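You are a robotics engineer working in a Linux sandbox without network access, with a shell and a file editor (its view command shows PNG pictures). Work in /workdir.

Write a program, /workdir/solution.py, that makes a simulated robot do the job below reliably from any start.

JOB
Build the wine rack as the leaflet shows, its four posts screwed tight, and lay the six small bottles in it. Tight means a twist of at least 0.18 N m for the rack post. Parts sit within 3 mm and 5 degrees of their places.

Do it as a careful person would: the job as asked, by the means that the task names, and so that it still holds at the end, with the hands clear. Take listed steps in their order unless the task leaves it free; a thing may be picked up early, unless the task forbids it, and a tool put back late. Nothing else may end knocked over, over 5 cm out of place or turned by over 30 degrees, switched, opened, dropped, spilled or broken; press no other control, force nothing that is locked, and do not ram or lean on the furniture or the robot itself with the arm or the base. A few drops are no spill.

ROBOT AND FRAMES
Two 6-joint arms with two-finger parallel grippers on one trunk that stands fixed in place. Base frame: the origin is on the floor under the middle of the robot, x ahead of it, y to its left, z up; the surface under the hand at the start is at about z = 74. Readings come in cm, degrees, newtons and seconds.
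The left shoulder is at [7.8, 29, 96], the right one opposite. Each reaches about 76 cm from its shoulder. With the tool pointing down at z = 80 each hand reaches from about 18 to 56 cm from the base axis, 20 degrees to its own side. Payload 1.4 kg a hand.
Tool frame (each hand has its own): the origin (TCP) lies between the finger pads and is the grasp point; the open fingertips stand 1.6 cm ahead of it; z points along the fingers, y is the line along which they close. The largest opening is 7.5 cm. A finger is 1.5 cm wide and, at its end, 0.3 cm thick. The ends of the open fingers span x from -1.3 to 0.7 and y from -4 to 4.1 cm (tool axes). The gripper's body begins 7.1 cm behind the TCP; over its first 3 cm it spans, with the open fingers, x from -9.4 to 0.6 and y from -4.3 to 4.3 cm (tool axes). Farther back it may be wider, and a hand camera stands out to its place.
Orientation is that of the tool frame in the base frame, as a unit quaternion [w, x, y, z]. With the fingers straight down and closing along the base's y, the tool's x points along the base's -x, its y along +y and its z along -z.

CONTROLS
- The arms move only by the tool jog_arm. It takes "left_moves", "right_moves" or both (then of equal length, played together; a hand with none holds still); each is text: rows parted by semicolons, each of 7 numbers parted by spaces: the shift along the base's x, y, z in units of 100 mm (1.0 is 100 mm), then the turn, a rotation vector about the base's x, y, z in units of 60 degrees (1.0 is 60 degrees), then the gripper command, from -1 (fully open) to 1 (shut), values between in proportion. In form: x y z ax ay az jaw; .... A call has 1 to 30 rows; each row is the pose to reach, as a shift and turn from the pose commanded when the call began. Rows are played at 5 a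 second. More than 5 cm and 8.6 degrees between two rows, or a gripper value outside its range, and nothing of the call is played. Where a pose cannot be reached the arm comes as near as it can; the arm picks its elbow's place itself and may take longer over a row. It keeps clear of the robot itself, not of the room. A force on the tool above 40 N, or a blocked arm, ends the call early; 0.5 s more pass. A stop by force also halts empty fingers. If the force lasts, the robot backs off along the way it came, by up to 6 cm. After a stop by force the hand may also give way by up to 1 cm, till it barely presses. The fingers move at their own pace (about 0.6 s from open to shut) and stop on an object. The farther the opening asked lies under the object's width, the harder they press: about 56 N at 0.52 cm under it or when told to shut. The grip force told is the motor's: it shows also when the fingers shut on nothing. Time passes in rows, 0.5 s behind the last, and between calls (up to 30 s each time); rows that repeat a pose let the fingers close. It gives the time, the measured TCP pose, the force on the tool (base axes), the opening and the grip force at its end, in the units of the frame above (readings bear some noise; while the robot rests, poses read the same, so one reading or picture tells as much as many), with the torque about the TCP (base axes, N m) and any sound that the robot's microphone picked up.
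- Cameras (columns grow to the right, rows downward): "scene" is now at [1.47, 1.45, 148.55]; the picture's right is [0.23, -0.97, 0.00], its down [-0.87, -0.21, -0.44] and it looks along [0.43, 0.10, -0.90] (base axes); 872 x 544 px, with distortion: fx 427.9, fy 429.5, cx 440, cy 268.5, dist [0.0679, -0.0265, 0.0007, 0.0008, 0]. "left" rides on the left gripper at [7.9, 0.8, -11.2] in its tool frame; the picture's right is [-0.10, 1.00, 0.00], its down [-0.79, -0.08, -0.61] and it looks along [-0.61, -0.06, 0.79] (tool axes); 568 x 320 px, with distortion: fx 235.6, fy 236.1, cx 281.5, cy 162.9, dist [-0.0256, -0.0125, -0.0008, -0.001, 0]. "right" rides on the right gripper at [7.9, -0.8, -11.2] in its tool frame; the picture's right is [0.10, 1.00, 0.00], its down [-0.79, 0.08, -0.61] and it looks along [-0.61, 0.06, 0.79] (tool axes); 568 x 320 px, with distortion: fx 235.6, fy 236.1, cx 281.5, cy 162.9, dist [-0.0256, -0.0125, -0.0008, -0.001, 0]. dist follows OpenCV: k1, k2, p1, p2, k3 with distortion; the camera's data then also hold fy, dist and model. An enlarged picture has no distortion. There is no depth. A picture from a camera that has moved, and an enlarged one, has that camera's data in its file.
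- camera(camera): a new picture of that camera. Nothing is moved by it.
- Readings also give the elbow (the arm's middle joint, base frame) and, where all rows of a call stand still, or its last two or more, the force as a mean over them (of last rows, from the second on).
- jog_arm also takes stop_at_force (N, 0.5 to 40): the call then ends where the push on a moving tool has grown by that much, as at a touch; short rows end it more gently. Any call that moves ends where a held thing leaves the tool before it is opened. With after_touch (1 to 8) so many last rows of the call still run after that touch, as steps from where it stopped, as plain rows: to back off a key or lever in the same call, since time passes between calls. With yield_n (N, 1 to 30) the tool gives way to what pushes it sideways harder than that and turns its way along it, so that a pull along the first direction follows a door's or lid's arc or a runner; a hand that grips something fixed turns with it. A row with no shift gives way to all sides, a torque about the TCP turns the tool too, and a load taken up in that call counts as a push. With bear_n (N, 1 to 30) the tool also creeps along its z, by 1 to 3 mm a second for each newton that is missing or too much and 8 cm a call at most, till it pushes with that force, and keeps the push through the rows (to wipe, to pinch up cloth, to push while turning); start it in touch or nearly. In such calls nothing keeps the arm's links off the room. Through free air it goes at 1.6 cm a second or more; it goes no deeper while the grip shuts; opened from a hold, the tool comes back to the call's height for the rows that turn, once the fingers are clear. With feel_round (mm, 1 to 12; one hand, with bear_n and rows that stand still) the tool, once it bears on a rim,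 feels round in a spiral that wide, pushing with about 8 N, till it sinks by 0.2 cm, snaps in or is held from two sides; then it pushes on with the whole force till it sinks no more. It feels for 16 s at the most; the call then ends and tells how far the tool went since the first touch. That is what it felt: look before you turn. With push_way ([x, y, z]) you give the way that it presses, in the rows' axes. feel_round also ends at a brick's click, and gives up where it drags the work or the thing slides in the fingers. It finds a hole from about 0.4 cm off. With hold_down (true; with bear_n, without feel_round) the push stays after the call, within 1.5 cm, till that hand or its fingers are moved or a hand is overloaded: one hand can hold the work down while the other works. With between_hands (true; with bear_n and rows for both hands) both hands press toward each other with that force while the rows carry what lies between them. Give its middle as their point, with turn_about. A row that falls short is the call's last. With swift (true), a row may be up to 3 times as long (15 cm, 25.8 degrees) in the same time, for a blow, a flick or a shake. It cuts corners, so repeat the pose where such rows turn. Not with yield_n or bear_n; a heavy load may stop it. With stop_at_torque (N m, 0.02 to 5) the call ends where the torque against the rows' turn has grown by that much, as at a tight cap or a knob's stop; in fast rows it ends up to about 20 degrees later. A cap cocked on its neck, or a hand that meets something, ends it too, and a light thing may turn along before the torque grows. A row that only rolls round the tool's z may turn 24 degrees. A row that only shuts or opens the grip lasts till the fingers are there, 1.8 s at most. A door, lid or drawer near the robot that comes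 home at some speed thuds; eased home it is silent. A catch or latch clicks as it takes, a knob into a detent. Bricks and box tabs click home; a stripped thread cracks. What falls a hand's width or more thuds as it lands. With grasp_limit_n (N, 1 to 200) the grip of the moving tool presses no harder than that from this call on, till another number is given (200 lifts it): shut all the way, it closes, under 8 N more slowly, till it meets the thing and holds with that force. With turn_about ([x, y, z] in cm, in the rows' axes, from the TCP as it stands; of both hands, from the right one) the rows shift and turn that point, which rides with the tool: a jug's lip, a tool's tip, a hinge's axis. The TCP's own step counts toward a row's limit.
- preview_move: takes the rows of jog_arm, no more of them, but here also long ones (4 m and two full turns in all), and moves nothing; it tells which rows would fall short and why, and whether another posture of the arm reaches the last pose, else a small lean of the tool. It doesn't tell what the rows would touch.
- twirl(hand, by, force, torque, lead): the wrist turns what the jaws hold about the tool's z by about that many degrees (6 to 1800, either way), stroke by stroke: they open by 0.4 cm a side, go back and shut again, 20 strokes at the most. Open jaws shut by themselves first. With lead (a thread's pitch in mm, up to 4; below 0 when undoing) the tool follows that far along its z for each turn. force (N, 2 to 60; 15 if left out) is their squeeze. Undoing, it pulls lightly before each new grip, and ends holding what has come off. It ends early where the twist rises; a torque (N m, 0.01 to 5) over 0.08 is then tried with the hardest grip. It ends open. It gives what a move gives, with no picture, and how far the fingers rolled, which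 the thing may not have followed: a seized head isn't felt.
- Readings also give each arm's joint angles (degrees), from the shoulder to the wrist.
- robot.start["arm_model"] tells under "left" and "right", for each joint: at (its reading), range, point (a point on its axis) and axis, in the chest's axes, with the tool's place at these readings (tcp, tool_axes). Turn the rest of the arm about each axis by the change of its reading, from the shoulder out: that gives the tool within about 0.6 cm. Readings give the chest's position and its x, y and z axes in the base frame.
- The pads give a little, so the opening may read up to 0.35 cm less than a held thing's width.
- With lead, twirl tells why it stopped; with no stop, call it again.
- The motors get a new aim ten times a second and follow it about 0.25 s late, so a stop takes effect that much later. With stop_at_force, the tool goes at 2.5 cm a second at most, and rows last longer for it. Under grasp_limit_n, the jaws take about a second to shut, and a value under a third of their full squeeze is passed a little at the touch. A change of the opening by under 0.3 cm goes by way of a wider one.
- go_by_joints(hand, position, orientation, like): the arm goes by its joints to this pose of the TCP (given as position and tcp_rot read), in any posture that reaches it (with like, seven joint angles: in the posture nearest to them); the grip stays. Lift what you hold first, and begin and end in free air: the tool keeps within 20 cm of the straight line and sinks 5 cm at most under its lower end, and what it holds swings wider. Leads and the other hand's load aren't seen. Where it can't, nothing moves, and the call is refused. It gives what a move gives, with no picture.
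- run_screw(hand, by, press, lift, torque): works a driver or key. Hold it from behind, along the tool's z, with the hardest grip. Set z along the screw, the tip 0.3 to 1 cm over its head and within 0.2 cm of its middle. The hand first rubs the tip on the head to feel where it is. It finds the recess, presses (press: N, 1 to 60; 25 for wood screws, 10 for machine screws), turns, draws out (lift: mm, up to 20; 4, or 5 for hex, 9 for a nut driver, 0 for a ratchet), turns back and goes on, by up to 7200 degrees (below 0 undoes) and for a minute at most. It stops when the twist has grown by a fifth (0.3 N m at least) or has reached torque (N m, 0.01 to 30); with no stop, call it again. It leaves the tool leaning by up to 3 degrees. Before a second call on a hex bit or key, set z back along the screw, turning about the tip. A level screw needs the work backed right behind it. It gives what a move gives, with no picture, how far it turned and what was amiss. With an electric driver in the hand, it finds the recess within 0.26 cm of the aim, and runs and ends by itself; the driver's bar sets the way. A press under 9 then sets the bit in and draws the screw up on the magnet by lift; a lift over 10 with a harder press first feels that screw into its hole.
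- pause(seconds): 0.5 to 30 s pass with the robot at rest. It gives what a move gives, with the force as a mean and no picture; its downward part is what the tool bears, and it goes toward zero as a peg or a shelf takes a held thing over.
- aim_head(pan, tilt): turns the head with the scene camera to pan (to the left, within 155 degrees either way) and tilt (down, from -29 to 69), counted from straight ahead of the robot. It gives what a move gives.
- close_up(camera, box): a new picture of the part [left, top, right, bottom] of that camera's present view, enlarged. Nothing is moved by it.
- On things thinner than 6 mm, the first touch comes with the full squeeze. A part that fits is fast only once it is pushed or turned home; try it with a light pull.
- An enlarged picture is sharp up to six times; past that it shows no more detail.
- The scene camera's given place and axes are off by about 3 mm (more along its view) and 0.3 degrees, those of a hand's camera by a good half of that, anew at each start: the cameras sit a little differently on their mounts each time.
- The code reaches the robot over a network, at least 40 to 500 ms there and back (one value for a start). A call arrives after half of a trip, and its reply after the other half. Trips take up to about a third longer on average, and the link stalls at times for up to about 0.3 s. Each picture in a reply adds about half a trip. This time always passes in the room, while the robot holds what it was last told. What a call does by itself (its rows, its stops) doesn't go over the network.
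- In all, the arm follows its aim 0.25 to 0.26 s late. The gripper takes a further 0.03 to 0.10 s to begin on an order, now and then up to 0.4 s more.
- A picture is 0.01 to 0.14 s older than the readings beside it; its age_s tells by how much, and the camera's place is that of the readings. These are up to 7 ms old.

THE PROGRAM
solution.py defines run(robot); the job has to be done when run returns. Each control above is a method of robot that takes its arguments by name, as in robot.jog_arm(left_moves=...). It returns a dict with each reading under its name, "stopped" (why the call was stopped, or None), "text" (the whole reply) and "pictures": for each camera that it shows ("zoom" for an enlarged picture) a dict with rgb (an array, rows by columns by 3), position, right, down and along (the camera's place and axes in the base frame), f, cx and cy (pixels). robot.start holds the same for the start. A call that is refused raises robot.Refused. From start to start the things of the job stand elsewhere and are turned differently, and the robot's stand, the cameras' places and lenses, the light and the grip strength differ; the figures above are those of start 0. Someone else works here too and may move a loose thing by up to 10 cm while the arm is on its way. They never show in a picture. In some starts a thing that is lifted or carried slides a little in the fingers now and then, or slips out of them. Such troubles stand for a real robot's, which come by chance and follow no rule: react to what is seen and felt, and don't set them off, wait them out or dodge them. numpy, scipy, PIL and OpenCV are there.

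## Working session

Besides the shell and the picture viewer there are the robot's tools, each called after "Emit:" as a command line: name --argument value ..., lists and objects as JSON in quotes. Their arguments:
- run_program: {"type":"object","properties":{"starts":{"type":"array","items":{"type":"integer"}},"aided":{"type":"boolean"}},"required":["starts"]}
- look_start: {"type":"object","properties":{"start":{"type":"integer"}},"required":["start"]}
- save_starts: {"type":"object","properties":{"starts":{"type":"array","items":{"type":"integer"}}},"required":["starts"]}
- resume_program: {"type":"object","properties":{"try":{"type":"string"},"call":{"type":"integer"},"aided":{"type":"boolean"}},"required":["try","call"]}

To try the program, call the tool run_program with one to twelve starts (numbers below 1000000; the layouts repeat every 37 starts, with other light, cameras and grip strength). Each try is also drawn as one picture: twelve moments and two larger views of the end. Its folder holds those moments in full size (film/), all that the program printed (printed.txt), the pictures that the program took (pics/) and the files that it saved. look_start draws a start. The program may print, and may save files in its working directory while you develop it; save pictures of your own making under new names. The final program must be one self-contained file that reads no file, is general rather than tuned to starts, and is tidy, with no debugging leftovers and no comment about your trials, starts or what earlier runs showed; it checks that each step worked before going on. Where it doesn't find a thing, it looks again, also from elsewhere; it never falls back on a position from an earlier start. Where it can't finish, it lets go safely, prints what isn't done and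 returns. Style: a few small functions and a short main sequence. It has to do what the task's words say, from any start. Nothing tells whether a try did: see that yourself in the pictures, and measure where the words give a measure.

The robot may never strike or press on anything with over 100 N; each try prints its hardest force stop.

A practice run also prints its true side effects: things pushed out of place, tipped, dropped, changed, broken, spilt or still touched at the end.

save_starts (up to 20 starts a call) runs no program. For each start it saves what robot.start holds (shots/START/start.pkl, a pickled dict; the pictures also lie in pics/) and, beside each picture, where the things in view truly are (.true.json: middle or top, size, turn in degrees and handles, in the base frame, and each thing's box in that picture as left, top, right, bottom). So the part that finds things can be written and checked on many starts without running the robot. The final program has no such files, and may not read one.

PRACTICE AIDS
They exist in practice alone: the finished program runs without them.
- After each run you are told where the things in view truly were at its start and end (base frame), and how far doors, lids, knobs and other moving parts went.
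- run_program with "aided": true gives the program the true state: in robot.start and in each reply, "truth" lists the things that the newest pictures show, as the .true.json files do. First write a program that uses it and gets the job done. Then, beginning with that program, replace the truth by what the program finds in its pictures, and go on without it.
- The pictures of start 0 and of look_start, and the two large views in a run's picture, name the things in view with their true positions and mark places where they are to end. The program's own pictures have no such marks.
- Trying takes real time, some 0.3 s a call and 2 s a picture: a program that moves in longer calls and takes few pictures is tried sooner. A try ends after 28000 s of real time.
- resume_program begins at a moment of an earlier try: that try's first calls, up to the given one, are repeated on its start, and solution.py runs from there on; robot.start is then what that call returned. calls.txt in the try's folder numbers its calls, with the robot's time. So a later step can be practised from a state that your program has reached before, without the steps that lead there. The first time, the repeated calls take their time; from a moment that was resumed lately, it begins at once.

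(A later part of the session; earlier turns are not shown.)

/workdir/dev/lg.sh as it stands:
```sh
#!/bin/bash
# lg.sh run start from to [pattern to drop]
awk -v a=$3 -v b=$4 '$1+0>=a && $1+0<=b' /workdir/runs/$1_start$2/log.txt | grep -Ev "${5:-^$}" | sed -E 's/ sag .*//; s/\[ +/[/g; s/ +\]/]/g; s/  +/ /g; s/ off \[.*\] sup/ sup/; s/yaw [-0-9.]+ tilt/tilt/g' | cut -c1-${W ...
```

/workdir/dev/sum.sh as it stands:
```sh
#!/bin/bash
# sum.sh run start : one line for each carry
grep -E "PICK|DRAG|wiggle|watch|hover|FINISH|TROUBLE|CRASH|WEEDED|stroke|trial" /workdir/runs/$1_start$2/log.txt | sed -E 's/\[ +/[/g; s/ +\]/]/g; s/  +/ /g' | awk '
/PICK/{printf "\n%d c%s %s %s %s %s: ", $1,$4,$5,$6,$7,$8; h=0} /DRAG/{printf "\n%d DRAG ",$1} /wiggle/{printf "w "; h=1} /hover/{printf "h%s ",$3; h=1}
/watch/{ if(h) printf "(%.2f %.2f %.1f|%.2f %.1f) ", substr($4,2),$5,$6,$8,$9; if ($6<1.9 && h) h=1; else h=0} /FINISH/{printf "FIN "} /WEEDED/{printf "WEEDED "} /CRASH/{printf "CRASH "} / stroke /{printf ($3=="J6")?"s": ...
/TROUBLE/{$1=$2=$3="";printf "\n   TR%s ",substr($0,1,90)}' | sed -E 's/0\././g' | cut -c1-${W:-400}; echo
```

Emit:
run_program --starts '[37,38,40,44,45,47,48,51,52,53,54,55]' --aided true

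```text
start 37: the program ran to its end; ended at 1793 s after 1225 calls; force stops 4, the hardest at 41 N; side effects: none; picture: runs/025_start37/film.png
truly, at the start (base frame, cm): slate base middle [40.8, 2.2, 76.1], turned -86.0 degrees; neck rail middle [35.0, 23.5, 76.6], turned 0.0 degrees; bottle rail middle [35.0, 28.7, 76.2], turned 0.0 degrees; cross tie middle [43.5, 40.0, 75.4], turned -100.0 degrees; small merlot bottle middle [20.8, 56.7, 83.2], turned -153.0 degrees; small merlot bottle middle [35.0, 54.4, 83.2], turned -32.0 degrees; small merlot bottle middle [46.8, 55.5, 83.2], turned -107.0 degrees; neck rail middle [35.0, -18.5, 76.6], turned 0.0 degrees; bottle rail middle [35.0, -23.7, 76.2], turned 0.0 degrees; cross tie middle [46.8, -32.0, 75.4], turned 6.0 degrees; small merlot bottle middle [23.7, -7.8, 83.2], turned 61.0 degrees; small merlot bottle middle [32.6, -29.3, 84.0], turned -4.0 degrees; small merlot bottle middle [66.5, -42.1, 76.5], turned -96.0 degrees; rack post middle [50.1, 44.6, 79.8], turned -158.0 degrees; rack post middle [26.2, 15.7, 79.0], turned -132.0 degrees; rack post middle [54.9, -23.6, 79.0], turned -76.0 degrees
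truly, at the end (base frame, cm): slate base middle [40.8, 2.2, 76.1], turned -86.0 degrees; neck rail middle [35.0, 23.5, 76.6], turned 0.0 degrees; bottle rail middle [46.4, 5.2, 78.6], turned -93.0 degrees; cross tie middle [43.5, 40.0, 75.4], turned -100.0 degrees; small merlot bottle middle [20.8, 56.7, 83.2], turned -153.0 degrees; small merlot bottle middle [35.0, 54.4, 83.2], turned -32.0 degrees; small merlot bottle middle [46.8, 55.5, 83.2], turned -107.0 degrees; neck rail middle [34.8, -19.2, 75.8], turned 0.0 degrees; bottle rail middle [39.9, 4.4, 77.0], turned 34.0 degrees; cross tie middle [46.8, -32.0, 75.4], turned 6.0 degrees; small merlot bottle middle [23.7, -7.8, 83.2], turned 61.0 degrees; small merlot bottle middle [32.6, -29.3, 84.0], turned -4.0 degrees; small merlot bottle middle [66.5, -42.1, 76.5], turned -96.0 degrees; rack post middle [50.1, 44.6, 79.8], turned -158.0 degrees; rack post middle [26.2, 15.7, 79.0], turned -132.0 degrees; rack post middle [54.9, -23.6, 79.0], turned -76.0 degrees
trouble: the left arm was stopped: stopped in row 8 (left hand): the held thing left the tool; the commanded pose is now the measured one
trouble: the base is not where it was
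trouble: the bottle rail does not go on
trouble: the bottle rail does not go on
trouble: the bottle rail does not go on
trouble: the right arm was stopped: stopped in row 6 (right hand): the force on the tool passed its limit at 40 N (the readings are from after the stop); the commanded pose is now the measured one
trouble: the right arm was stopped: stopped in row 4 (right hand): the force on the tool passed its limit at 40 N (the readings are from after the stop); the commanded pose is now the measured one
trouble: the right arm was stopped: stopped in row 8 (right hand): the force on the tool passed its limit at 40 N (the readings are from after the stop); the commanded pose is now the measured one
trouble: the bottle rail does not go on
trouble: the bottle rail does not sit in the fingers as it should
trouble: the right arm was stopped: stopped in row 1 (right hand): the force on the tool passed its limit at 41 N (the readings are from after the stop); the commanded pose is now the measured one
not done: the lower rails, the posts, the lower bottles, the upper rails, the cross ties, the upper bottles
2878 s real 230 s cpu

start 38: the program ran to its end; ended at 2238 s after 1235 calls; force stops 0; side effects: none; picture: runs/025_start38/film.png
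truly, at the start (base frame, cm): slate base middle [34.0, 2.5, 76.1], turned -91.0 degrees; neck rail middle [35.2, 24.0, 76.6], turned -2.0 degrees; bottle rail middle [35.4, 29.2, 76.2], turned -2.0 degrees; cross tie middle [21.1, 50.7, 75.2], turned -85.0 degrees; small merlot bottle middle [28.7, 41.4, 84.0], turned -22.0 degrees; small merlot bottle middle [36.9, 60.9, 76.3], turned -179.0 degrees; small merlot bottle middle [44.9, 44.2, 84.0], turned 1.0 degrees; neck rail middle [35.0, -18.5, 76.6], turned 0.0 degrees; bottle rail middle [31.5, -47.0, 75.4], turned 176.0 degrees; cross tie middle [38.4, -24.3, 75.4], turned 180.0 degrees; small merlot bottle middle [22.9, -25.2, 84.0], turned 164.0 degrees; small merlot bottle middle [64.5, -21.7, 76.4], turned 88.0 degrees; small merlot bottle middle [49.5, -36.0, 84.0], turned -59.0 degrees; rack post middle [22.0, 35.3, 79.8], turned 86.0 degrees; rack post middle [18.4, 12.2, 79.0], turned 10.0 degrees; rack post middle [46.7, -8.8, 79.0], turned 79.0 degrees
truly, at the end (base frame, cm): slate base middle [34.0, 2.5, 76.1], turned -91.0 degrees; neck rail middle [28.6, 2.6, 77.4], turned -91.0 degrees; bottle rail middle [39.6, 2.3, 77.0], turned -91.0 degrees; cross tie middle [34.4, 16.0, 86.4], turned 179.0 degrees; small merlot bottle middle [34.6, -5.0, 79.5], turned -92.0 degrees; small merlot bottle middle [34.6, 10.0, 88.1], turned -93.0 degrees; small merlot bottle middle [34.6, 2.5, 79.5], turned 89.0 degrees; neck rail middle [28.6, 2.6, 86.0], turned 89.0 degrees; bottle rail middle [39.5, 2.4, 85.6], turned -91.0 degrees; cross tie middle [33.8, -11.0, 86.4], turned 179.0 degrees; small merlot bottle middle [34.7, 10.0, 79.5], turned -91.0 degrees; small merlot bottle middle [34.4, -5.0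, 88.1], turned -91.0 degrees; small merlot bottle middle [34.6, 2.5, 88.1], turned 89.0 degrees; rack post middle [39.8, 15.9, 82.2], turned 78.0 degrees; rack post middle [28.8, 16.1, 82.2], turned -58.0 degrees; rack post middle [39.2, -11.1, 82.2], turned 130.0 degrees
trouble: the fingers did not close on it
trouble: the fingers did not close on it
trouble: the fingers did not close on it
trouble: the fingers did not close on it
trouble: the fingers did not close on it
trouble: the fingers did not close on it
done
3504 s real 218 s cpu

start 40: the program ran to its end; ended at 2690 s after 1552 calls; force stops 0; side effects: sv napkin was pushed out of place; picture: runs/025_start40/film.png
truly, at the start (base frame, cm): slate base middle [38.0, -12.1, 76.1], turned -88.0 degrees; neck rail middle [35.9, 8.4, 76.6], turned 0.0 degrees; bottle rail middle [35.9, 13.6, 76.2], turned 0.0 degrees; cross tie middle [44.4, 19.3, 75.4], turned 0.0 degrees; small merlot bottle middle [20.1, 23.9, 84.0], turned -104.0 degrees; small merlot bottle middle [40.4, 30.8, 84.0], turned -112.0 degrees; small merlot bottle middle [26.3, 40.7, 83.2], turned -94.0 degrees; neck rail middle [42.4, -63.6, 75.9], turned 165.0 degrees; bottle rail middle [35.0, -38.7, 76.2], turned 0.0 degrees; cross tie middle [43.5, -44.5, 75.4], turned 0.0 degrees; small merlot bottle middle [19.4, -51.5, 84.0], turned -91.0 degrees; small merlot bottle middle [27.8, -14.0, 76.4], turned 175.0 degrees; small merlot bottle middle [66.0, -50.5, 76.7], turned 135.0 degrees; rack post middle [27.2, 26.4, 79.8], turned -147.0 degrees; rack post middle [37.4, 40.8, 79.0], turned 90.0 degrees; rack post middle [26.2, -54.6, 79.8], turned -122.0 degrees
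truly, at the end (base frame, cm): slate base middle [41.7, -10.2, 76.1], turned -108.0 degrees; neck rail middle [36.5, -8.5, 77.4], turned -108.0 degrees; bottle rail middle [47.0, -11.9, 77.0], turned 72.0 degrees; cross tie middle [46.3, 3.6, 86.4], turned -28.0 degrees; small merlot bottle middle [44.9, -3.3, 79.5], turned -108.0 degrees; small merlot bottle middle [42.1, -10.4, 88.1], turned -108.0 degrees; small merlot bottle middle [39.9, -17.5, 79.5], turned -107.0 degrees; neck rail middle [36.5, -8.6, 86.0], turned -108.0 degrees; bottle rail middle [47.0, -12.0, 85.6], turned 72.0 degrees; cross tie middle [37.5, -23.1, 86.4], turned -18.0 degrees; small merlot bottle middle [42.3, -10.3, 79.5], turned 72.0 degrees; small merlot bottle middle [39.9, -17.6, 88.1], turned 73.0 degrees; small merlot bottle middle [44.4, -3.3, 88.1], turned 72.0 degrees; rack post middle [51.1, 0.9, 82.2], turned -143.0 degrees; rack post middle [40.7, 4.3, 82.2], turned -30.0 degrees; rack post middle [42.8, -24.8, 82.2], turned 50.0 degrees
trouble: the bottle rail does not sit in the fingers as it should
trouble: the post is not where it was
trouble: something has been moved
trouble: the bottle does not sit in its place
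trouble: the base is not where it was
trouble: the bottle does not sit in its place
trouble: the bottle does not sit in its place
trouble: the bottle does not sit in its place
trouble: the base is not where it was
trouble: no free way for the right arm
trouble: a part has left its place
trouble: no way to move a cross tie
trouble: no way to move a cross tie
trouble: no way to move a cross tie
trouble: no way to move a cross tie
trouble: no way to move a cross tie
trouble: no way to move a cross tie
trouble: no way to move a cross tie
trouble: no way to move a cross tie
trouble: no way to move a cross tie
trouble: no way to move a cross tie
not done: the cross ties
5512 s real 406 s cpu

start 44: the program ran to its end; ended at 1811 s after 1235 calls; force stops 0; side effects: none; picture: runs/025_start44/film.png
truly, at the start (base frame, cm): slate base middle [49.7, -2.1, 76.1], turned -96.0 degrees; neck rail middle [40.9, 19.7, 76.6], turned 2.0 degrees; bottle rail middle [40.7, 24.9, 76.2], turned 2.0 degrees; cross tie middle [49.0, 31.0, 75.4], turned 2.0 degrees; small merlot bottle middle [28.7, 37.4, 84.0], turned -95.0 degrees; small merlot bottle middle [43.5, 43.4, 84.0], turned -116.0 degrees; small merlot bottle middle [36.8, 35.6, 77.1], turned 112.0 degrees; neck rail middle [40.0, -23.5, 76.6], turned 0.0 degrees; bottle rail middle [38.3, -43.0, 76.2], turned -4.0 degrees; cross tie middle [48.5, -34.5, 75.4], turned 0.0 degrees; small merlot bottle middle [27.6, -52.4, 83.2], turned -92.0 degrees; small merlot bottle middle [26.3, -15.8, 83.2], turned -1.0 degrees; small merlot bottle middle [40.8, -50.7, 83.2], turned -166.0 degrees; rack post middle [34.1, 4.2, 79.0], turned 153.0 degrees; rack post middle [28.7, 4.5, 79.0], turned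 0.0 degrees; rack post middle [33.9, -17.3, 79.0], turned 59.0 degrees
truly, at the end (base frame, cm): slate base middle [39.0, -3.5, 76.1], turned -89.0 degrees; neck rail middle [33.5, -3.7, 77.4], turned -89.0 degrees; bottle rail middle [44.5, -3.4, 85.6], turned -88.0 degrees; cross tie middle [38.6, 10.1, 86.4], turned 1.0 degrees; small merlot bottle middle [39.2, 4.0, 88.1], turned 92.0 degrees; small merlot bottle middle [39.7, -11.0, 79.5], turned 92.0 degrees; small merlot bottle middle [39.7, -11.0, 88.1], turned -87.0 degrees; neck rail middle [33.5, -3.6, 86.0], turned 91.0 degrees; bottle rail middle [44.4, -3.3, 77.0], turned 91.0 degrees; cross tie middle [39.4, -17.0, 86.4], turned 1.0 degrees; small merlot bottle middle [39.4, 4.0, 79.5], turned -89.0 degrees; small merlot bottle middle [39.4, -3.5, 88.1], turned 92.0 degrees; small merlot bottle middle [39.5, -3.5, 79.5], turned 92.0 degrees; rack post middle [33.8, -17.1, 82.2], turned -118.0 degrees; rack post middle [44.8, -16.9, 82.2], turned -79.0 degrees; rack post middle [33.1, 9.9, 82.2], turned 77.0 degrees
trouble: the base is not where it was
done
3469 s real 249 s cpu

start 45: the program ran to its end; ended at 2009 s after 1272 calls; force stops 0; side effects: none; picture: runs/025_start45/film.png
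truly, at the start (base frame, cm): slate base middle [37.5, -2.5, 76.1], turned -90.0 degrees; neck rail middle [35.0, 18.5, 76.6], turned 0.0 degrees; bottle rail middle [35.0, 23.7, 76.2], turned 0.0 degrees; cross tie middle [36.1, 35.3, 75.4], turned 1.0 degrees; small merlot bottle middle [23.2, 45.5, 83.2], turned 55.0 degrees; small merlot bottle middle [36.3, 45.8, 83.2], turned -25.0 degrees; small merlot bottle middle [48.3, 40.4, 84.0], turned -67.0 degrees; neck rail middle [39.3, -23.4, 76.6], turned -5.0 degrees; bottle rail middle [40.9, -28.5, 76.2], turned 0.0 degrees; cross tie middle [46.3, -35.3, 75.4], turned 176.0 degrees; small merlot bottle middle [31.5, -42.4, 84.0], turned -68.0 degrees; small merlot bottle middle [33.7, -51.3, 83.2], turned 155.0 degrees; small merlot bottle middle [44.5, -60.5, 76.4], turned 1.0 degrees; rack post middle [26.2, -2.9, 79.0], turned -9.0 degrees; rack post middle [27.3, 29.8, 79.8], turned 167.0 degrees; rack post middle [20.8, -17.5, 79.0], turned -26.0 degrees
truly, at the end (base frame, cm): slate base middle [37.5, -2.5, 76.1], turned -90.0 degrees; neck rail middle [31.9, -2.5, 77.4], turned -90.0 degrees; bottle rail middle [43.1, -2.4, 77.0], turned -90.0 degrees; cross tie middle [37.5, 11.0, 86.4], turned 0.0 degrees; small merlot bottle middle [38.0, 5.0, 79.5], turned 91.0 degrees; small merlot bottle middle [37.9, -2.4, 79.5], turned -90.0 degrees; small merlot bottle middle [49.9, -1.0, 76.4], turned -2.0 degrees; neck rail middle [32.1, -2.5, 86.0], turned 90.0 degrees; bottle rail middle [43.0, -2.6, 85.6], turned 90.0 degrees; cross tie middle [37.4, -16.0, 86.4], turned -180.0 degrees; small merlot bottle middle [38.0, -2.5, 88.1], turned 89.0 degrees; small merlot bottle middle [37.9, -10.0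, 79.5], turned 91.0 degrees; small merlot bottle middle [38.1, -10.0, 88.1], turned -91.0 degrees; rack post middle [32.0, 11.0, 82.2], turned 29.0 degrees; rack post middle [43.0, 11.0, 82.2], turned 64.0 degrees; rack post middle [43.0, -16.0, 82.2], turned 73.0 degrees
trouble: the bottle does not sit in its place
trouble: the right arm was stopped: stopped in row 8 (right hand): the arm was blocked (hand on something outside); the commanded pose is now the measured one
trouble: the bottle does not sit in the fingers as it should
trouble: no way to move a bottle
trouble: no way to move a bottle
trouble: no way to move a bottle
trouble: no way to move a bottle
trouble: no way to move a bottle
trouble: no way to move a bottle
trouble: no way to move a bottle
trouble: no way to move a bottle
trouble: no way to move a bottle
trouble: no way to move a bottle
trouble: no way to move a bottle
not done: the upper bottles
3722 s real 298 s cpu

start 47: the program ran to its end; ended at 2139 s after 1091 calls; force stops 0; side effects: none; picture: runs/025_start47/film.png
truly, at the start (base frame, cm): slate base middle [34.9, -7.5, 76.1], turned -91.0 degrees; neck rail middle [35.0, 13.5, 76.6], turned 0.0 degrees; bottle rail middle [35.0, 18.7, 76.2], turned 0.0 degrees; cross tie middle [43.5, 24.5, 75.4], turned 0.0 degrees; small merlot bottle middle [33.4, 43.3, 83.2], turned 69.0 degrees; small merlot bottle middle [22.4, 42.6, 83.2], turned 74.0 degrees; small merlot bottle middle [42.7, 34.2, 84.0], turned 153.0 degrees; neck rail middle [34.3, -27.4, 76.6], turned 0.0 degrees; bottle rail middle [34.3, -32.6, 76.2], turned 0.0 degrees; cross tie middle [49.7, -51.7, 75.4], turned 81.0 degrees; small merlot bottle middle [23.3, -57.5, 83.2], turned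 -39.0 degrees; small merlot bottle middle [39.9, -44.1, 84.0], turned 162.0 degrees; small merlot bottle middle [31.2, -37.6, 84.0], turned -80.0 degrees; rack post middle [48.1, -1.4, 79.0], turned -137.0 degrees; rack post middle [22.6, -12.5, 79.0], turned -137.0 degrees; rack post middle [49.5, -11.5, 79.0], turned -124.0 degrees
truly, at the end (base frame, cm): slate base middle [34.8, -7.5, 76.1], turned -91.0 degrees; neck rail middle [29.3, -7.3, 77.4], turned -91.0 degrees; bottle rail middle [40.3, -7.6, 77.0], turned -91.0 degrees; cross tie middle [34.9, 6.0, 86.4], turned -1.0 degrees; small merlot bottle middle [35.4, 0.0, 79.5], turned -91.0 degrees; small merlot bottle middle [35.3, -7.5, 79.5], turned 89.0 degrees; small merlot bottle middle [35.4, -7.5, 88.1], turned 89.0 degrees; neck rail middle [29.3, -7.4, 86.0], turned 89.0 degrees; bottle rail middle [40.4, -7.6, 85.6], turned 89.0 degrees; cross tie middle [34.6, -21.0, 86.4], turned -1.0 degrees; small merlot bottle middle [35.2, -15.0, 79.5], turned 89.0 degrees; small merlot bottle middle [35.3, -15.0, 88.1], turned -91.0 degrees; small merlot bottle middle [35.3, 0.0, 88.1], turned 89.0 degrees; rack post middle [29.5, 6.1, 82.2], turned -66.0 degrees; rack post middle [40.2, -21.0, 82.2], turned -157.0 degrees; rack post middle [29.2, -20.9, 82.2], turned -46.0 degrees
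trouble: the bottle does not sit in its place
done
3615 s real 221 s cpu

start 48: the program ran to its end; ended at 1929 s after 1126 calls; force stops 0; side effects: none; picture: runs/025_start48/film.png
truly, at the start (base frame, cm): slate base middle [42.5, 2.5, 76.1], turned -90.0 degrees; neck rail middle [40.0, 23.5, 76.6], turned 0.0 degrees; bottle rail middle [46.9, 28.3, 76.2], turned -179.0 degrees; cross tie middle [54.0, 44.6, 75.4], turned 127.0 degrees; small merlot bottle middle [30.2, 51.2, 83.2], turned -15.0 degrees; small merlot bottle middle [38.3, 40.7, 84.0], turned 108.0 degrees; small merlot bottle middle [35.2, 59.6, 76.4], turned -15.0 degrees; neck rail middle [40.0, -18.5, 76.6], turned 0.0 degrees; bottle rail middle [40.0, -23.7, 76.2], turned 0.0 degrees; cross tie middle [50.1, -29.5, 75.4], turned 20.0 degrees; small merlot bottle middle [42.1, -46.3, 83.2], turned 52.0 degrees; small merlot bottle middle [33.6, -55.1, 76.4], turned 2.0 degrees; small merlot bottle middle [30.3, -28.9, 84.0], turned 167.0 degrees; rack post middle [32.0, 35.1, 79.8], turned -150.0 degrees; rack post middle [27.2, 39.9, 79.8], turned 157.0 degrees; rack post middle [61.5, -21.4, 79.0], turned -82.0 degrees
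truly, at the end (base frame, cm): slate base middle [41.1, 3.0, 76.1], turned -84.0 degrees; neck rail middle [35.7, 2.3, 86.0], turned -84.0 degrees; bottle rail middle [46.6, 3.5, 77.0], turned 96.0 degrees; cross tie middle [39.7, 16.4, 86.4], turned -174.0 degrees; small merlot bottle middle [40.6, 10.4, 79.5], turned -87.0 degrees; small merlot bottle middle [41.8, 3.0, 88.1], turned -84.0 degrees; small merlot bottle middle [40.9, 10.4, 88.1], turned 98.0 degrees; neck rail middle [35.6, 2.3, 77.4], turned 96.0 degrees; bottle rail middle [46.5, 3.5, 85.6], turned 96.0 degrees; cross tie middle [42.6, -10.5, 86.4], turned 6.0 degrees; small merlot bottle middle [42.4, -4.5, 79.5], turned -83.0 degrees; small merlot bottle middle [42.5, -4.4, 88.1], turned -84.0 degrees; small merlot bottle middle [41.5, 3.0, 79.5], turned 96.0 degrees; rack post middle [45.1, 17.0, 82.2], turned -136.0 degrees; rack post middle [34.1, 15.8, 82.2], turned 20.0 degrees; rack post middle [48.0, -9.9, 82.2], turned -79.0 degrees
done
3311 s real 200 s cpu

start 51: the program ran to its end; ended at 2425 s after 1506 calls; force stops 0; side effects: sv napkin was pushed out of place; picture: runs/025_start51/film.png
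truly, at the start (base frame, cm): slate base middle [34.2, -18.5, 76.1], turned 0.0 degrees; neck rail middle [31.1, 0.3, 76.3], turned -26.0 degrees; bottle rail middle [34.9, 14.3, 76.2], turned 3.0 degrees; cross tie middle [43.5, 19.6, 75.4], turned 2.0 degrees; small merlot bottle middle [24.2, 20.2, 77.2], turned 133.0 degrees; small merlot bottle middle [31.7, 41.2, 83.2], turned -137.0 degrees; small merlot bottle middle [39.0, 44.3, 76.4], turned 0.0 degrees; neck rail middle [35.0, -33.5, 76.6], turned 0.0 degrees; bottle rail middle [35.0, -38.7, 76.2], turned 0.0 degrees; cross tie middle [38.4, -42.9, 75.4], turned 6.0 degrees; small merlot bottle middle [20.5, -52.5, 84.0], turned -114.0 degrees; small merlot bottle middle [34.1, -60.3, 83.2], turned 49.0 degrees; small merlot bottle middle [65.6, -51.5, 76.8], turned -95.0 degrees; rack post middle [48.6, 40.2, 79.0], turned -82.0 degrees; rack post middle [34.1, 17.8, 76.1], turned -110.0 degrees; rack post middle [26.3, -45.4, 79.8], turned -42.0 degrees
truly, at the end (base frame, cm): slate base middle [35.1, -11.7, 76.1], turned 81.0 degrees; neck rail middle [29.7, -10.9, 86.0], turned -99.0 degrees; bottle rail middle [40.6, -12.4, 85.6], turned 81.0 degrees; cross tie middle [37.1, 1.7, 86.4], turned -8.0 degrees; small merlot bottle middle [36.7, -4.3, 88.1], turned 82.0 degrees; small merlot bottle middle [35.5, -11.7, 79.5], turned 81.0 degrees; small merlot bottle middle [35.7, -11.7, 88.1], turned 82.0 degrees; neck rail middle [29.7, -10.8, 77.4], turned 81.0 degrees; bottle rail middle [40.6, -12.5, 77.0], turned 81.0 degrees; cross tie middle [33.0, -24.9, 86.4], turned -9.0 degrees; small merlot bottle middle [36.8, -4.3, 79.5], turned 81.0 degrees; small merlot bottle middle [34.5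, -19.1, 79.5], turned -97.0 degrees; small merlot bottle middle [34.4, -19.1, 88.1], turned 81.0 degrees; rack post middle [31.7, 2.5, 82.2], turned -174.0 degrees; rack post middle [27.6, -24.2, 82.2], turned -65.0 degrees; rack post middle [38.5, -25.8, 82.2], turned 18.0 degrees
trouble: the bottle does not sit in its place
trouble: the bottle does not lie well
trouble: the bottle does not sit in its place
trouble: the bottle does not sit in its place
trouble: the bottle does not lie well
done
6660 s real 364 s cpu

start 52: the program ran to its end; ended at 2326 s after 1177 calls; force stops 0; side effects: none; picture: runs/025_start52/film.png
truly, at the start (base frame, cm): slate base middle [39.2, -2.0, 76.1], turned -87.0 degrees; neck rail middle [34.9, 17.1, 76.6], turned -179.0 degrees; bottle rail middle [35.0, 23.7, 76.2], turned 0.0 degrees; cross tie middle [43.5, 29.5, 75.4], turned 0.0 degrees; small merlot bottle middle [32.8, 36.0, 84.0], turned -155.0 degrees; small merlot bottle middle [28.7, 50.2, 83.2], turned -118.0 degrees; small merlot bottle middle [44.5, 49.4, 83.2], turned -38.0 degrees; neck rail middle [34.6, -22.4, 76.6], turned 0.0 degrees; bottle rail middle [34.5, -27.6, 76.2], turned 0.0 degrees; cross tie middle [41.0, -52.3, 74.6], turned -179.0 degrees; small merlot bottle middle [27.4, -53.2, 83.2], turned 70.0 degrees; small merlot bottle middle [20.2, -35.1, 84.0], turned 158.0 degrees; small merlot bottle middle [49.9, -33.7, 84.0], turned -140.0 degrees; rack post middle [48.2, 37.1, 79.8], turned 29.0 degrees; rack post middle [20.2, 8.7, 79.0], turned 57.0 degrees; rack post middle [34.7, -33.9, 79.8], turned -63.0 degrees
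truly, at the end (base frame, cm): slate base middle [39.2, -2.1, 76.1], turned -87.0 degrees; neck rail middle [33.7, -2.4, 77.4], turned 93.0 degrees; bottle rail middle [44.6, -1.9, 77.0], turned -87.0 degrees; cross tie middle [43.5, 29.5, 75.4], turned 0.0 degrees; small merlot bottle middle [40.3, -2.2, 79.5], turned -87.0 degrees; small merlot bottle middle [41.7, 5.5, 79.4], turned -87.0 degrees; small merlot bottle middle [40.2, -9.6, 79.5], turned -89.0 degrees; neck rail middle [34.6, -22.4, 76.6], turned 0.0 degrees; bottle rail middle [34.5, -27.6, 76.2], turned 0.0 degrees; cross tie middle [41.0, -52.3, 74.6], turned -179.0 degrees; small merlot bottle middle [19.6, -9.3, 83.2], turned -94.0 degrees; small merlot bottle middle [38.7, 8.2, 83.1], turned 76.0 degrees; small merlot bottle middle [38.6, 1.6, 82.2], turned -90.0 degrees; rack post middle [33.0, 11.1, 82.2], turned -59.0 degrees; rack post middle [44.0, 11.6, 82.2], turned 66.0 degrees; rack post middle [45.3, -15.3, 82.2], turned 56.0 degrees
trouble: the bottle does not sit in its place
trouble: the base is not where it was
trouble: the bottle is not where it was
trouble: the base is not where it was
trouble: the base is not where it was
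trouble: the bottle is not where it was
trouble: the bottle is not where it was
trouble: the bottle is not where it was
trouble: the bottle is not where it was
trouble: the bottle is not where it was
trouble: the bottle does not sit in the fingers as it should
trouble: the bottle is not where it was
not done: the lower bottles, the upper rails, the cross ties, the upper bottles
3808 s real 262 s cpu

start 53: the program ran to its end; ended at 1300 s after 836 calls; force stops 0; side effects: none; picture: runs/025_start53/film.png
truly, at the start (base frame, cm): slate base middle [37.2, 1.3, 76.1], turned -91.0 degrees; neck rail middle [18.9, 6.1, 75.9], turned 87.0 degrees; bottle rail middle [34.6, 29.0, 76.2], turned 0.0 degrees; cross tie middle [39.8, 57.4, 74.6], turned -5.0 degrees; small merlot bottle middle [25.9, 47.5, 84.0], turned 146.0 degrees; small merlot bottle middle [50.2, 11.4, 83.2], turned -92.0 degrees; small merlot bottle middle [33.4, 40.1, 84.0], turned -1.0 degrees; neck rail middle [35.0, -18.5, 76.6], turned 0.0 degrees; bottle rail middle [35.0, -23.7, 76.2], turned 0.0 degrees; cross tie middle [26.7, -35.3, 75.4], turned 100.0 degrees; small merlot bottle middle [38.2, -49.0, 83.2], turned -37.0 degrees; small merlot bottle middle [28.5, -48.8, 83.2], turned 4.0 degrees; small merlot bottle middle [55.5, -43.2, 83.2], turned -65.0 degrees; rack post middle [25.7, 16.5, 79.0], turned 151.0 degrees; rack post middle [25.5, 54.3, 79.0], turned 107.0 degrees; rack post middle [19.9, -46.4, 79.0], turned -3.0 degrees
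truly, at the end (base frame, cm): slate base middle [37.2, 1.4, 76.1], turned -91.0 degrees; neck rail middle [18.9, 6.1, 75.9], turned 87.0 degrees; bottle rail middle [42.8, 1.3, 85.6], turned -91.0 degrees; cross tie middle [39.8, 57.4, 74.6], turned -5.0 degrees; small merlot bottle middle [25.9, 47.5, 84.0], turned 146.0 degrees; small merlot bottle middle [45.8, 43.9, 84.0], turned -108.0 degrees; small merlot bottle middle [33.4, 40.1, 84.0], turned -1.0 degrees; neck rail middle [31.8, 1.5, 77.4], turned 89.0 degrees; bottle rail middle [42.7, 1.3, 77.0], turned 89.0 degrees; cross tie middle [26.7, -35.3, 75.4], turned 100.0 degrees; small merlot bottle middle [37.8, 1.3, 79.5], turned -91.0 degrees; small merlot bottle middle [37.9, 8.8, 79.5], turned 89.0 degrees; small merlot bottle middle [37.6, -6.1, 79.5], turned 89.0 degrees; rack post middle [32.0, 15.0, 82.2], turned -157.0 degrees; rack post middle [42.4, -12.2, 82.2], turned -52.0 degrees; rack post middle [43.0, 14.7, 82.2], turned -145.0 degrees
trouble: something has been moved
trouble: something has been moved
trouble: no way to move a neck rail
trouble: no way to move a neck rail
trouble: no way to move a neck rail
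trouble: no way to move a neck rail
trouble: no way to move a neck rail
trouble: no way to move a neck rail
trouble: no way to move a neck rail
trouble: no way to move a neck rail
trouble: no way to move a neck rail
trouble: no way to move a neck rail
trouble: no way to move a neck rail
not done: the upper rails, the cross ties, the upper bottles
2297 s real 129 s cpu

start 54: the program ran to its end; ended at 1961 s after 1118 calls; force stops 0; side effects: none; picture: runs/025_start54/film.png
truly, at the start (base frame, cm): slate base middle [34.8, -3.7, 76.1], turned -175.0 degrees; neck rail middle [35.0, 13.5, 76.6], turned 0.0 degrees; bottle rail middle [35.0, 18.7, 76.2], turned 0.0 degrees; cross tie middle [37.6, 30.2, 75.4], turned -48.0 degrees; small merlot bottle middle [25.7, 41.9, 83.2], turned 133.0 degrees; small merlot bottle middle [38.4, 42.5, 83.2], turned 88.0 degrees; small merlot bottle middle [50.5, 49.6, 76.3], turned 180.0 degrees; neck rail middle [35.0, -28.5, 76.6], turned 0.0 degrees; bottle rail middle [35.0, -33.7, 76.2], turned 0.0 degrees; cross tie middle [48.8, -41.5, 75.4], turned 144.0 degrees; small merlot bottle middle [21.8, -56.9, 83.2], turned 179.0 degrees; small merlot bottle middle [37.7, -51.6, 84.0], turned -101.0 degrees; small merlot bottle middle [47.0, -64.1, 76.3], turned 179.0 degrees; rack post middle [54.5, 16.7, 79.0], turned 104.0 degrees; rack post middle [19.7, 8.8, 79.0], turned -174.0 degrees; rack post middle [43.0, -24.2, 79.0], turned 129.0 degrees
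truly, at the end (base frame, cm): slate base middle [38.3, -7.8, 76.1], turned -98.0 degrees; neck rail middle [32.9, -6.9, 86.0], turned -98.0 degrees; bottle rail middle [43.7, -8.5, 85.6], turned 82.0 degrees; cross tie middle [40.3, 5.6, 86.4], turned -8.0 degrees; small merlot bottle middle [37.7, -15.3, 79.5], turned -99.0 degrees; small merlot bottle middle [38.9, -7.8, 88.1], turned -98.0 degrees; small merlot bottle middle [37.8, -15.2, 88.1], turned -98.0 degrees; neck rail middle [32.8, -7.0, 77.4], turned 82.0 degrees; bottle rail middle [43.8, -8.6, 77.0], turned 82.0 degrees; cross tie middle [36.4, -21.1, 86.4], turned 172.0 degrees; small merlot bottle middle [39.8, -0.4, 79.5], turned 82.0 degrees; small merlot bottle middle [38.6, -7.8, 79.5], turned -100.0 degrees; small merlot bottle middle [39.9, -0.4, 88.1], turned -99.0 degrees; rack post middle [34.8, 6.3, 82.2], turned -12.0 degrees; rack post middle [45.7, 4.8, 82.2], turned 172.0 degrees; rack post middle [41.8, -21.9, 82.2], turned 113.0 degrees
trouble: the bottle does not sit in its place
done
3509 s real 204 s cpu

start 55: the program ran to its end; ended at 1723 s after 932 calls; force stops 0; side effects: none; picture: runs/025_start55/film.png
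truly, at the start (base frame, cm): slate base middle [40.0, 1.9, 76.1], turned -81.0 degrees; neck rail middle [35.1, 22.6, 76.6], turned -1.0 degrees; bottle rail middle [35.1, 27.8, 76.2], turned -1.0 degrees; cross tie middle [43.7, 33.5, 75.4], turned -1.0 degrees; small merlot bottle middle [22.0, 40.7, 84.0], turned -97.0 degrees; small merlot bottle middle [28.0, 50.9, 83.2], turned 176.0 degrees; small merlot bottle middle [45.4, 51.9, 83.2], turned 62.0 degrees; neck rail middle [35.7, -18.8, 76.6], turned 1.0 degrees; bottle rail middle [35.8, -24.0, 76.2], turned 1.0 degrees; cross tie middle [50.8, -30.6, 75.4], turned 163.0 degrees; small merlot bottle middle [37.5, -32.5, 84.0], turned 36.0 degrees; small merlot bottle middle [48.9, -48.3, 83.2], turned -165.0 degrees; small merlot bottle middle [27.9, -39.3, 84.0], turned 22.0 degrees; rack post middle [37.8, 44.3, 79.8], turned 175.0 degrees; rack post middle [28.6, 38.2, 79.8], turned -57.0 degrees; rack post middle [55.9, -39.9, 79.0], turned -123.0 degrees
truly, at the end (base frame, cm): slate base middle [40.1, 1.9, 76.1], turned -81.0 degrees; neck rail middle [34.6, 0.9, 86.0], turned -81.0 degrees; bottle rail middle [45.5, 2.8, 77.0], turned -81.0 degrees; cross tie middle [37.8, 15.2, 86.4], turned 10.0 degrees; small merlot bottle middle [39.3, 9.3, 88.1], turned -80.0 degrees; small merlot bottle middle [41.9, -5.4, 79.5], turned 98.0 degrees; small merlot bottle middle [40.5, 2.0, 79.5], turned 100.0 degrees; neck rail middle [34.7, 1.0, 77.4], turned 100.0 degrees; bottle rail middle [45.6, 2.8, 85.6], turned -80.0 degrees; cross tie middle [42.3, -11.4, 86.4], turned -170.0 degrees; small merlot bottle middle [41.9, -5.5, 88.1], turned 100.0 degrees; small merlot bottle middle [39.3,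 9.4, 79.5], turned -80.0 degrees; small merlot bottle middle [40.7, 2.0, 88.1], turned -80.0 degrees; rack post middle [32.4, 14.3, 82.2], turned 36.0 degrees; rack post middle [47.7, -10.5, 82.2], turned 144.0 degrees; rack post middle [36.9, -12.3, 82.2], turned -15.0 degrees
done
3124 s real 172 s cpu
```

```bash
cd /workdir; W=420 dev/sum.sh 025 37 | head -30; W=200 dev/lg.sh 025 37 60 135 " move |track"
```

```text
65 c28 l bottle rail(35,28,76.2) g0: 
   TR   43 the left arm was stopped: stopped in row 8 (left hand): the held thing left the tool 
105 c51 r bottle rail(35,-24,76.2) g7: 
   TR   69 the base is not where it was WEEDED 
190 c94 l bottle rail(37,27,76.2) g7: h11 (.12 .07 2.6|.20 2.8) h11 (-.02 .05 2.8|.11 2.7) h15 (.14 .01 2.7|-.03 2.8) h15 (-.01 .28 2.7|.40 2.7) h15 (-.35 -.69 2.7|-.63 2.5) h11 (.19 .03 2.6|.11 2.7) h15 (-.25 -.05 2.8|.10 2.6) h11 (.10 .05 2.6|-.04 2.7) h7 (.06 .17 2.7|.12 2.7) h11 (-.35 .37 2.9|.41 2.5) h11 (.21 -.06 2.5|.17 2.7) h11 (.40 .19 2.6|.28 2.7) 
   TR   317 the bottle rail does not go on 
453 c336 l bottle rail(36,29,76.3) g7: h15 (-.46 -.13 2.7|-.12 2.6) h15 (.02 -.02 2.6|-.10 2.8) h7 (.10 -.05 2.7|.03 2.7) h15 (.07 .22 2.6|.40 2.8) h11 (.02 -.13 2.8|-.04 2.5) h7 (-.16 .14 2.6|-.12 2.7) h7 (-.03 .02 2.7|-.02 2.6) h15 (.23 .11 2.5|-.07 2.8) h7 (.43 .25 2.7|.35 2.6) h15 (.26 -.30 2.6|-.00 2.8) h7 (.06 .20 2.6|.25 2.7) h15 (.35 .35 2.5|.31 2.8) 
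   TR   549 the bottle rail does not go on WEEDED 
817 c594 r bottle rail(47,2,79.9) g1: h7 (.09 -.15 2.8|-.03 2.6) h15 (-.21 .08 2.5|-.01 2.7) h7 (-.05 .09 2.6|.15 2.7) h15 (-.04 -.05 2.6|-.04 2.7) h15 (.10 -.10 2.8|.16 2.6) h15 (-.21 .10 2.5|-.11 2.7) h7 (-.19 -.02 2.6|.00 2.8) h15 (.08 .11 2.6|-.04 2.7) h11 (.00 .23 2.5|.16 2.8) h15 (-.29 .39 2.6|.32 2.8) h11 (-.76 .06 2.6|.34 2.9) h15 (-1.91 .23 1.7|.02 2.0) 
   TR   818 the bottle rail does not go on WEEDED 
1094 c832 r bottle rail(46,2,79.9) g0: 
   TR   844 the right arm was stopped: stopped in row 6 (right hand): the force on the tool pas 
   TR   847 the right arm was stopped: stopped in row 4 (right hand): the force on the tool pas 
   TR   850 the right arm was stopped: stopped in row 8 (right hand): the force on the tool pas WEEDED 
1259 c893 r bottle rail(46,2,79.8) g1: h15 (.17 .18 2.6|.24 2.7) h11 (-.17 -.24 2.6|-.21 2.8) h11 (.12 -.28 2.7|-.13 2.7) h7 (.06 .08 2.8|.32 2.6) h11 (-.11 .02 2.6|-.03 2.7) h15 (-.31 -.08 2.6|.09 2.7) h11 (.12 -.08 2.4|.02 2.8) h7 (.16 .18 2.7|.30 2.7) h11 (-.25 -.19 2.6|-.01 2.7) h7 (-.11 -.12 2.6|.06 2.7) h15 (.09 .17 2.6|.06 2.7) h7 (-.32 .39 2.5|.18 2.7) 
   TR   1102 the bottle rail does not go on WEEDED 
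1573 c1134 r bottle rail(46,3,79.8) g1: 
   TR   1161 the bottle rail does not sit in the fingers as it should WEEDED 
1754 c1206 r bottle rail(32,-16,75.4) g0: 
   TR   1219 the right arm was stopped: stopped in row 1 (right hand): the force on the tool pa 

 61.1 look r 6 ok moved [0.26 0.37 -0.11 1.53 -0.13 -0.11] sup 0.78 784
 65.0 look r 7 ok moved [-0.26 -0.35 0.03 -0.24 -0.16 -0.21] sup 0.85 1318
 65.0 PICK call 28 l bottle rail(35,28,76.2) g0 cost 1.3 -> [46.07 2.47 75.5] FINAL [] true-model [0.33 0.21 -0.] tilt 0
 82.8 look l 8 ok moved [0.07 0.09 -0.06 -0.22 -0.06 -0.19] sup 0.88 1267
 85.4 look l 10 ok moved [-0.07 0.01 0.06 -0.06 0.03 -0.08] sup 0.86 952
 87.9 look l 12 ok moved [-0.04 0.05 0.02 0.04 -0.06 0.12] sup 0.81 819
 92.8 shut 1.95
 94.9 picked 1.95 grip [0.03 -0.09 -0.22 -0.16 0.4 0.08]
 97.8 >> 43 jog_arm ['stopped in row 8 (left hand): the held thing left the tool; the commanded pose is now the measured one']
 97.8 TROUBLE call 43 the left arm was stopped: stopped in row 8 (left hand): the held thing left the tool; the commanded pose is now the measured one
 97.8 SURVEY call 43
 105.8 find 33 0.6s ['bottle rail(37,27,76.2) 0.93'] lacking []
 105.8 PICK call 51 r bottle rail(35,-24,76.2) g7 cost 2.9 -> [46.07 2.47 75.5] FINAL [] true-model [0.3 0.17 0.01] tilt 0
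 118.6 look r 34 ok moved [0.05 -0.12 -0.2 -0.17 -0.05 0.05] sup 0.82 1069
 121.5 look r 36 ok moved [0.19 -0.13 0.06 -0.13 0.24 -0.05] sup 0.81 774
 123.7 look r 38 ok moved [-0.07 -0.06 0.03 0.1 0.12 0.17] sup 0.76 660
 130.7 shut 1.95
 132.8 picked 1.95 grip [-0.03 0.16 -0.04 0.13 0.04 0.84]
```

View /workdir/runs/025_start37/film.png

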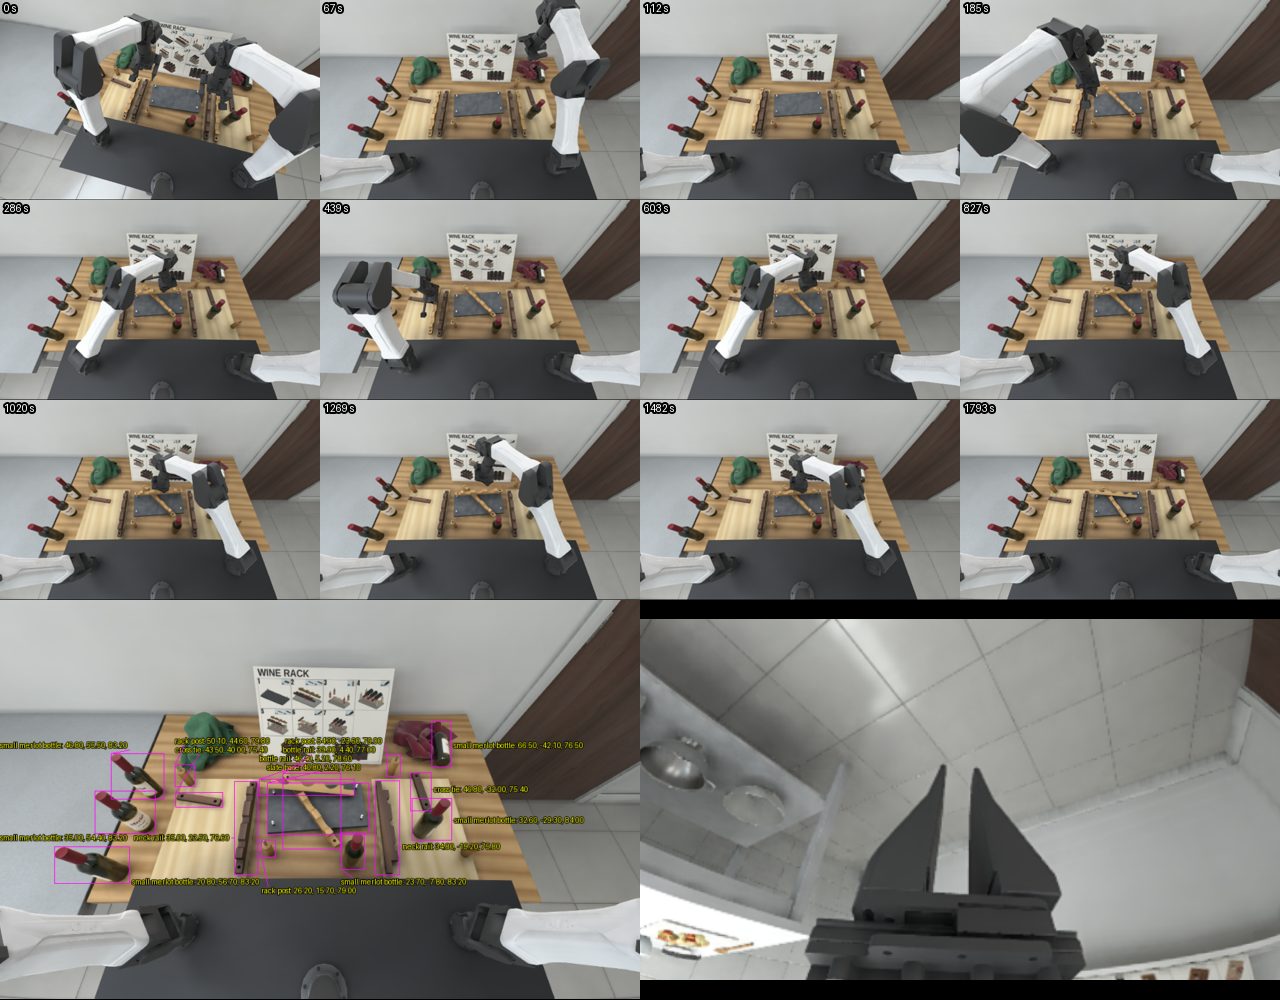

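```bash
cd /workdir; W=200 dev/lg.sh 025 37 132 192 " move "; echo; W=300 dev/sum.sh 025 52 | tail -32
```

```text
 132.8 track 40 bottle rail(34,-24,80.3) 1 [-0.07 0.15 -0.08 0.06 0.08 -0.85] 0.97 76
 132.8 picked 1.95 grip [-0.03 0.16 -0.04 0.13 0.04 0.84]
 137.9 resync right [-0.03 -6.37 14.16 -6.53 -1.51 0.43]
 139.9 look r 41 FAILED moved [0. 0. 0. 0. 0. 0.] sup 0.16 500
 139.9 track 42 base(41,2,76.1) 1 [0. 0. 0. 0. 0. 0.] 0.36 84
 139.9 TROUBLE call 69 the base is not where it was
 146.3 look r 43 ok moved [1.58 1.03 1.8 2. -3.18 0.37] sup 0.83 749
 146.3 track 44 bottle rail(44,4,80.4) 1 [0.15 0.1 -0.21 2.51 -2.82 0.09] 0.95 75
 157.8 look r 45 FAILED moved [0. 0. 0. 0. 0. 0.] sup 0.20 944
 157.8 track 46 bottle rail(44,4,79.1) 1 [0.32 0.11 0.17 0.08 -1.09 0.48] 0.95 184
 157.8 SURVEY call 80
 170.9 resync right [-0.74 1.61 -6.09 6.05 -1.83 -0.59]
 172.9 track 47 base(41,2,76.1) 1 [-0. -0.01 -0. 0. 0. 0.] 0.90 240
 172.9 track 48 board(35,35,74.1) 1 [0.06 0.08 -0.14 0.47 0.27 -0.01] 0.68 157
 172.9 track 49 board(35,-30,74.1) 1 [0.01 -0.01 -0.01 -0.17 0.03 -0.09] 0.89 162
 172.9 track 50 bottle(35,54,83.3) 1 [-0. 0. 0. 0. 0. -0.] 0.85 95
 172.9 track 51 bottle(47,55,83.1) 1 [0.02 0.04 -0.03 0.04 0.02 -0.] 0.87 95
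 172.9 track 52 bottle(20,56,83.3) 1 [-0.02 -0.03 0.02 -0.01 0.03 0.] 0.83 92
 172.9 track 53 bottle(32,-30,84.0) 1 [0.02 -0.06 -0.05 -0.1 0.05 -0.] 0.88 89
 172.9 track 54 bottle(23,-8,83.2) 1 [-0. -0. 0.01 -0.03 -0.01 0.] 0.80 89
 172.9 track 55 bottle(66,-42,76.5) 1 [0.01 0. -0. -0.3 -0.05 -0.02] 0.76 98
 172.9 track 56 neck rail(35,-19,76.7) 1 [-0.01 0. 0.01 -0.03 0.03 -0.01] 0.96 311
 172.9 track 57 neck rail(35,23,76.7) 1 [-0.01 -0. 0.01 -0.02 -0. 0.01] 0.95 301
 172.9 track 58 bottle rail(44,4,79.1) 1 [0. 0. 0. 0. 0. 0.] 0.38 290
 172.9 track 59 cross tie(43,40,75.3) 1 [0.02 0.02 -0.04 0.08 -0.03 0.04] 0.99 143
 172.9 track 60 cross tie(47,-32,75.3) 1 [0.03 -0.02 -0.04 -0.04 -0.04 0.] 0.98 136
 172.9 track 61 post(50,44,79.8) 1 [0.01 0.01 -0.02 0. 0. -0.] 0.96 89
 172.9 track 62 post(26,-41,79.8) 1 [-0.01 -0.01 -0.01 -0. 0.04 0.] 0.88 77
 172.9 track 63 post(26,16,79.0) 1 [0.01 0.02 -0.02 0.09 -0. 0.] 0.96 89
 172.9 track 64 post(55,-24,79.0) 1 [0. 0. -0. 0.02 -0.01 -0.] 0.94 90
 172.9 track 65 bottle rail(37,27,76.2) 1 [-0.01 -0.01 0.02 -0.14 -0.05 -0.04] 0.94 278
 172.9 WEEDED ['bottle rail(44,4,79.1)']
 172.9 find 66 0.9s [] lacking ['bottle rail']
 184.5 look l 67 ok moved [0.03 0.06 -0.08 0.13 -0. -0.14] sup 0.86 1478
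 184.5 find 68 0.8s [] lacking ['bottle rail']
 190.0 look l 69 ok moved [0.03 -0.19 0.07 -0.42 -0.29 0.02] sup 0.84 992
 190.0 find 70 0.4s ['bottle rail(43,2,76.5) 0.62'] lacking []
 190.0 PICK call 94 l bottle rail(37,27,76.2) g7 cost 4.1 -> [46.07 2.46 75.5] FINAL [] true-model [0.38 0.23 -0.02] tilt 0

121 c67 l neck rail(35,17,76.7) g0: h7 (-.13 .04 1.7|-.14 1.9) (.05 .02 -.1|.13 .1) FIN 
166 c104 r post(27,-16,79.0) g0 cost: h11 (.03 -.03 .6|-.01 .6) ssssssSFIN 
342 c186 r post(35,-34,79.8) g0 cost: h15 (-.17 -.13 1.0|-.08 1.0) (-.08 .13 3.2|.12 3.2) h7 (-.05 -.01 .3|.03 .3) ssssssSFIN 
518 c279 l post(49,37,79.8) g0 cost: h7 (-.06 -.10 .5|-.21 .5) sssssssFIN 
685 c355 l post(21,9,79.0) g1 cost: 
717 c377 l post(24,13,78.7) g0 cost: h11 (.07 .08 1.1|.01 1.1) (.09 -.08 3.1|-.06 3.1) h7 (.13 .16 1.0|.13 1.0) (-.08 -.16 3.1|-.08 3.1) h11 (.00 .25 1.0|.18 1.0) (-.09 .02 3.1|.04 3.1) h11 (.19 .18 1.0|.12 1.0) (.02 -.21 3.1|-.13 3.1) h11 (.12 .03 1.1|-.01 1.1) (-.01 -.09 2.9|-.08 2.9) h7 (.09 .07 
1004 c585 l bottle(33,36,84.0) g4 cost: h7 (-.08 .02 .0|.02 -.0) FIN 
1052 c619 l bottle(29,50,83.2) g2 cost: h7 (.04 .19 -.1|.19 -.0) (-.74 -.58 1.1|-.57 1.6) h7 (.09 .21 -.1|.21 -.1) (-.38 -.29 2.0|-.28 2.2) h7 (.18 .30 -.0|.30 -.1) (-.06 -.34 2.0|-.34 2.1) h7 (.13 .12 -.1|.12 -.1) 
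   TR   685 the bottle does not sit in its place FIN 
1154 c693 l bottle(45,50,83.3) g2 cost: h7 (-.05 .12 .0|.12 .0) FIN 
1210 c728 r bottle(28,-53,83.2) g2 cost: h15 
   TR   765 the base is not where it was 
   TR   776 the bottle is not where it was WEEDED 
1317 c786 r bottle(51,-33,84.0) g2 cost: h15 
   TR   819 the base is not where it was WEEDED 
1428 c841 r bottle(41,-37,84.3) g4 cost: h15 (-.92 2.19 4.2|2.25 5.5) 
   TR   880 the base is not where it was WEEDED 
1625 c924 r bottle(36,-63,76.5) g4 cost: 
   TR   929 the bottle is not where it was WEEDED 
1743 c965 r bottle(36,-63,76.5) g2 cost: 
   TR   970 the bottle is not where it was WEEDED 
1860 c1005 r bottle(35,-63,76.5) g2 cost: 
   TR   1010 the bottle is not where it was WEEDED 
1978 c1046 r bottle(35,-63,76.5) g2 cost: 
   TR   1051 the bottle is not where it was WEEDED 
2096 c1087 r bottle(35,-63,76.5) g2 cost: 
   TR   1092 the bottle is not where it was WEEDED 
2124 c1101 r bottle(21,-35,84.0) g2 cost: 
   TR   1120 the bottle does not sit in the fingers as it should WEEDED 
2285 c1161 l bottle(38,8,84.2) g2 cost: 
   TR   1171 the bottle is not where it was 
```

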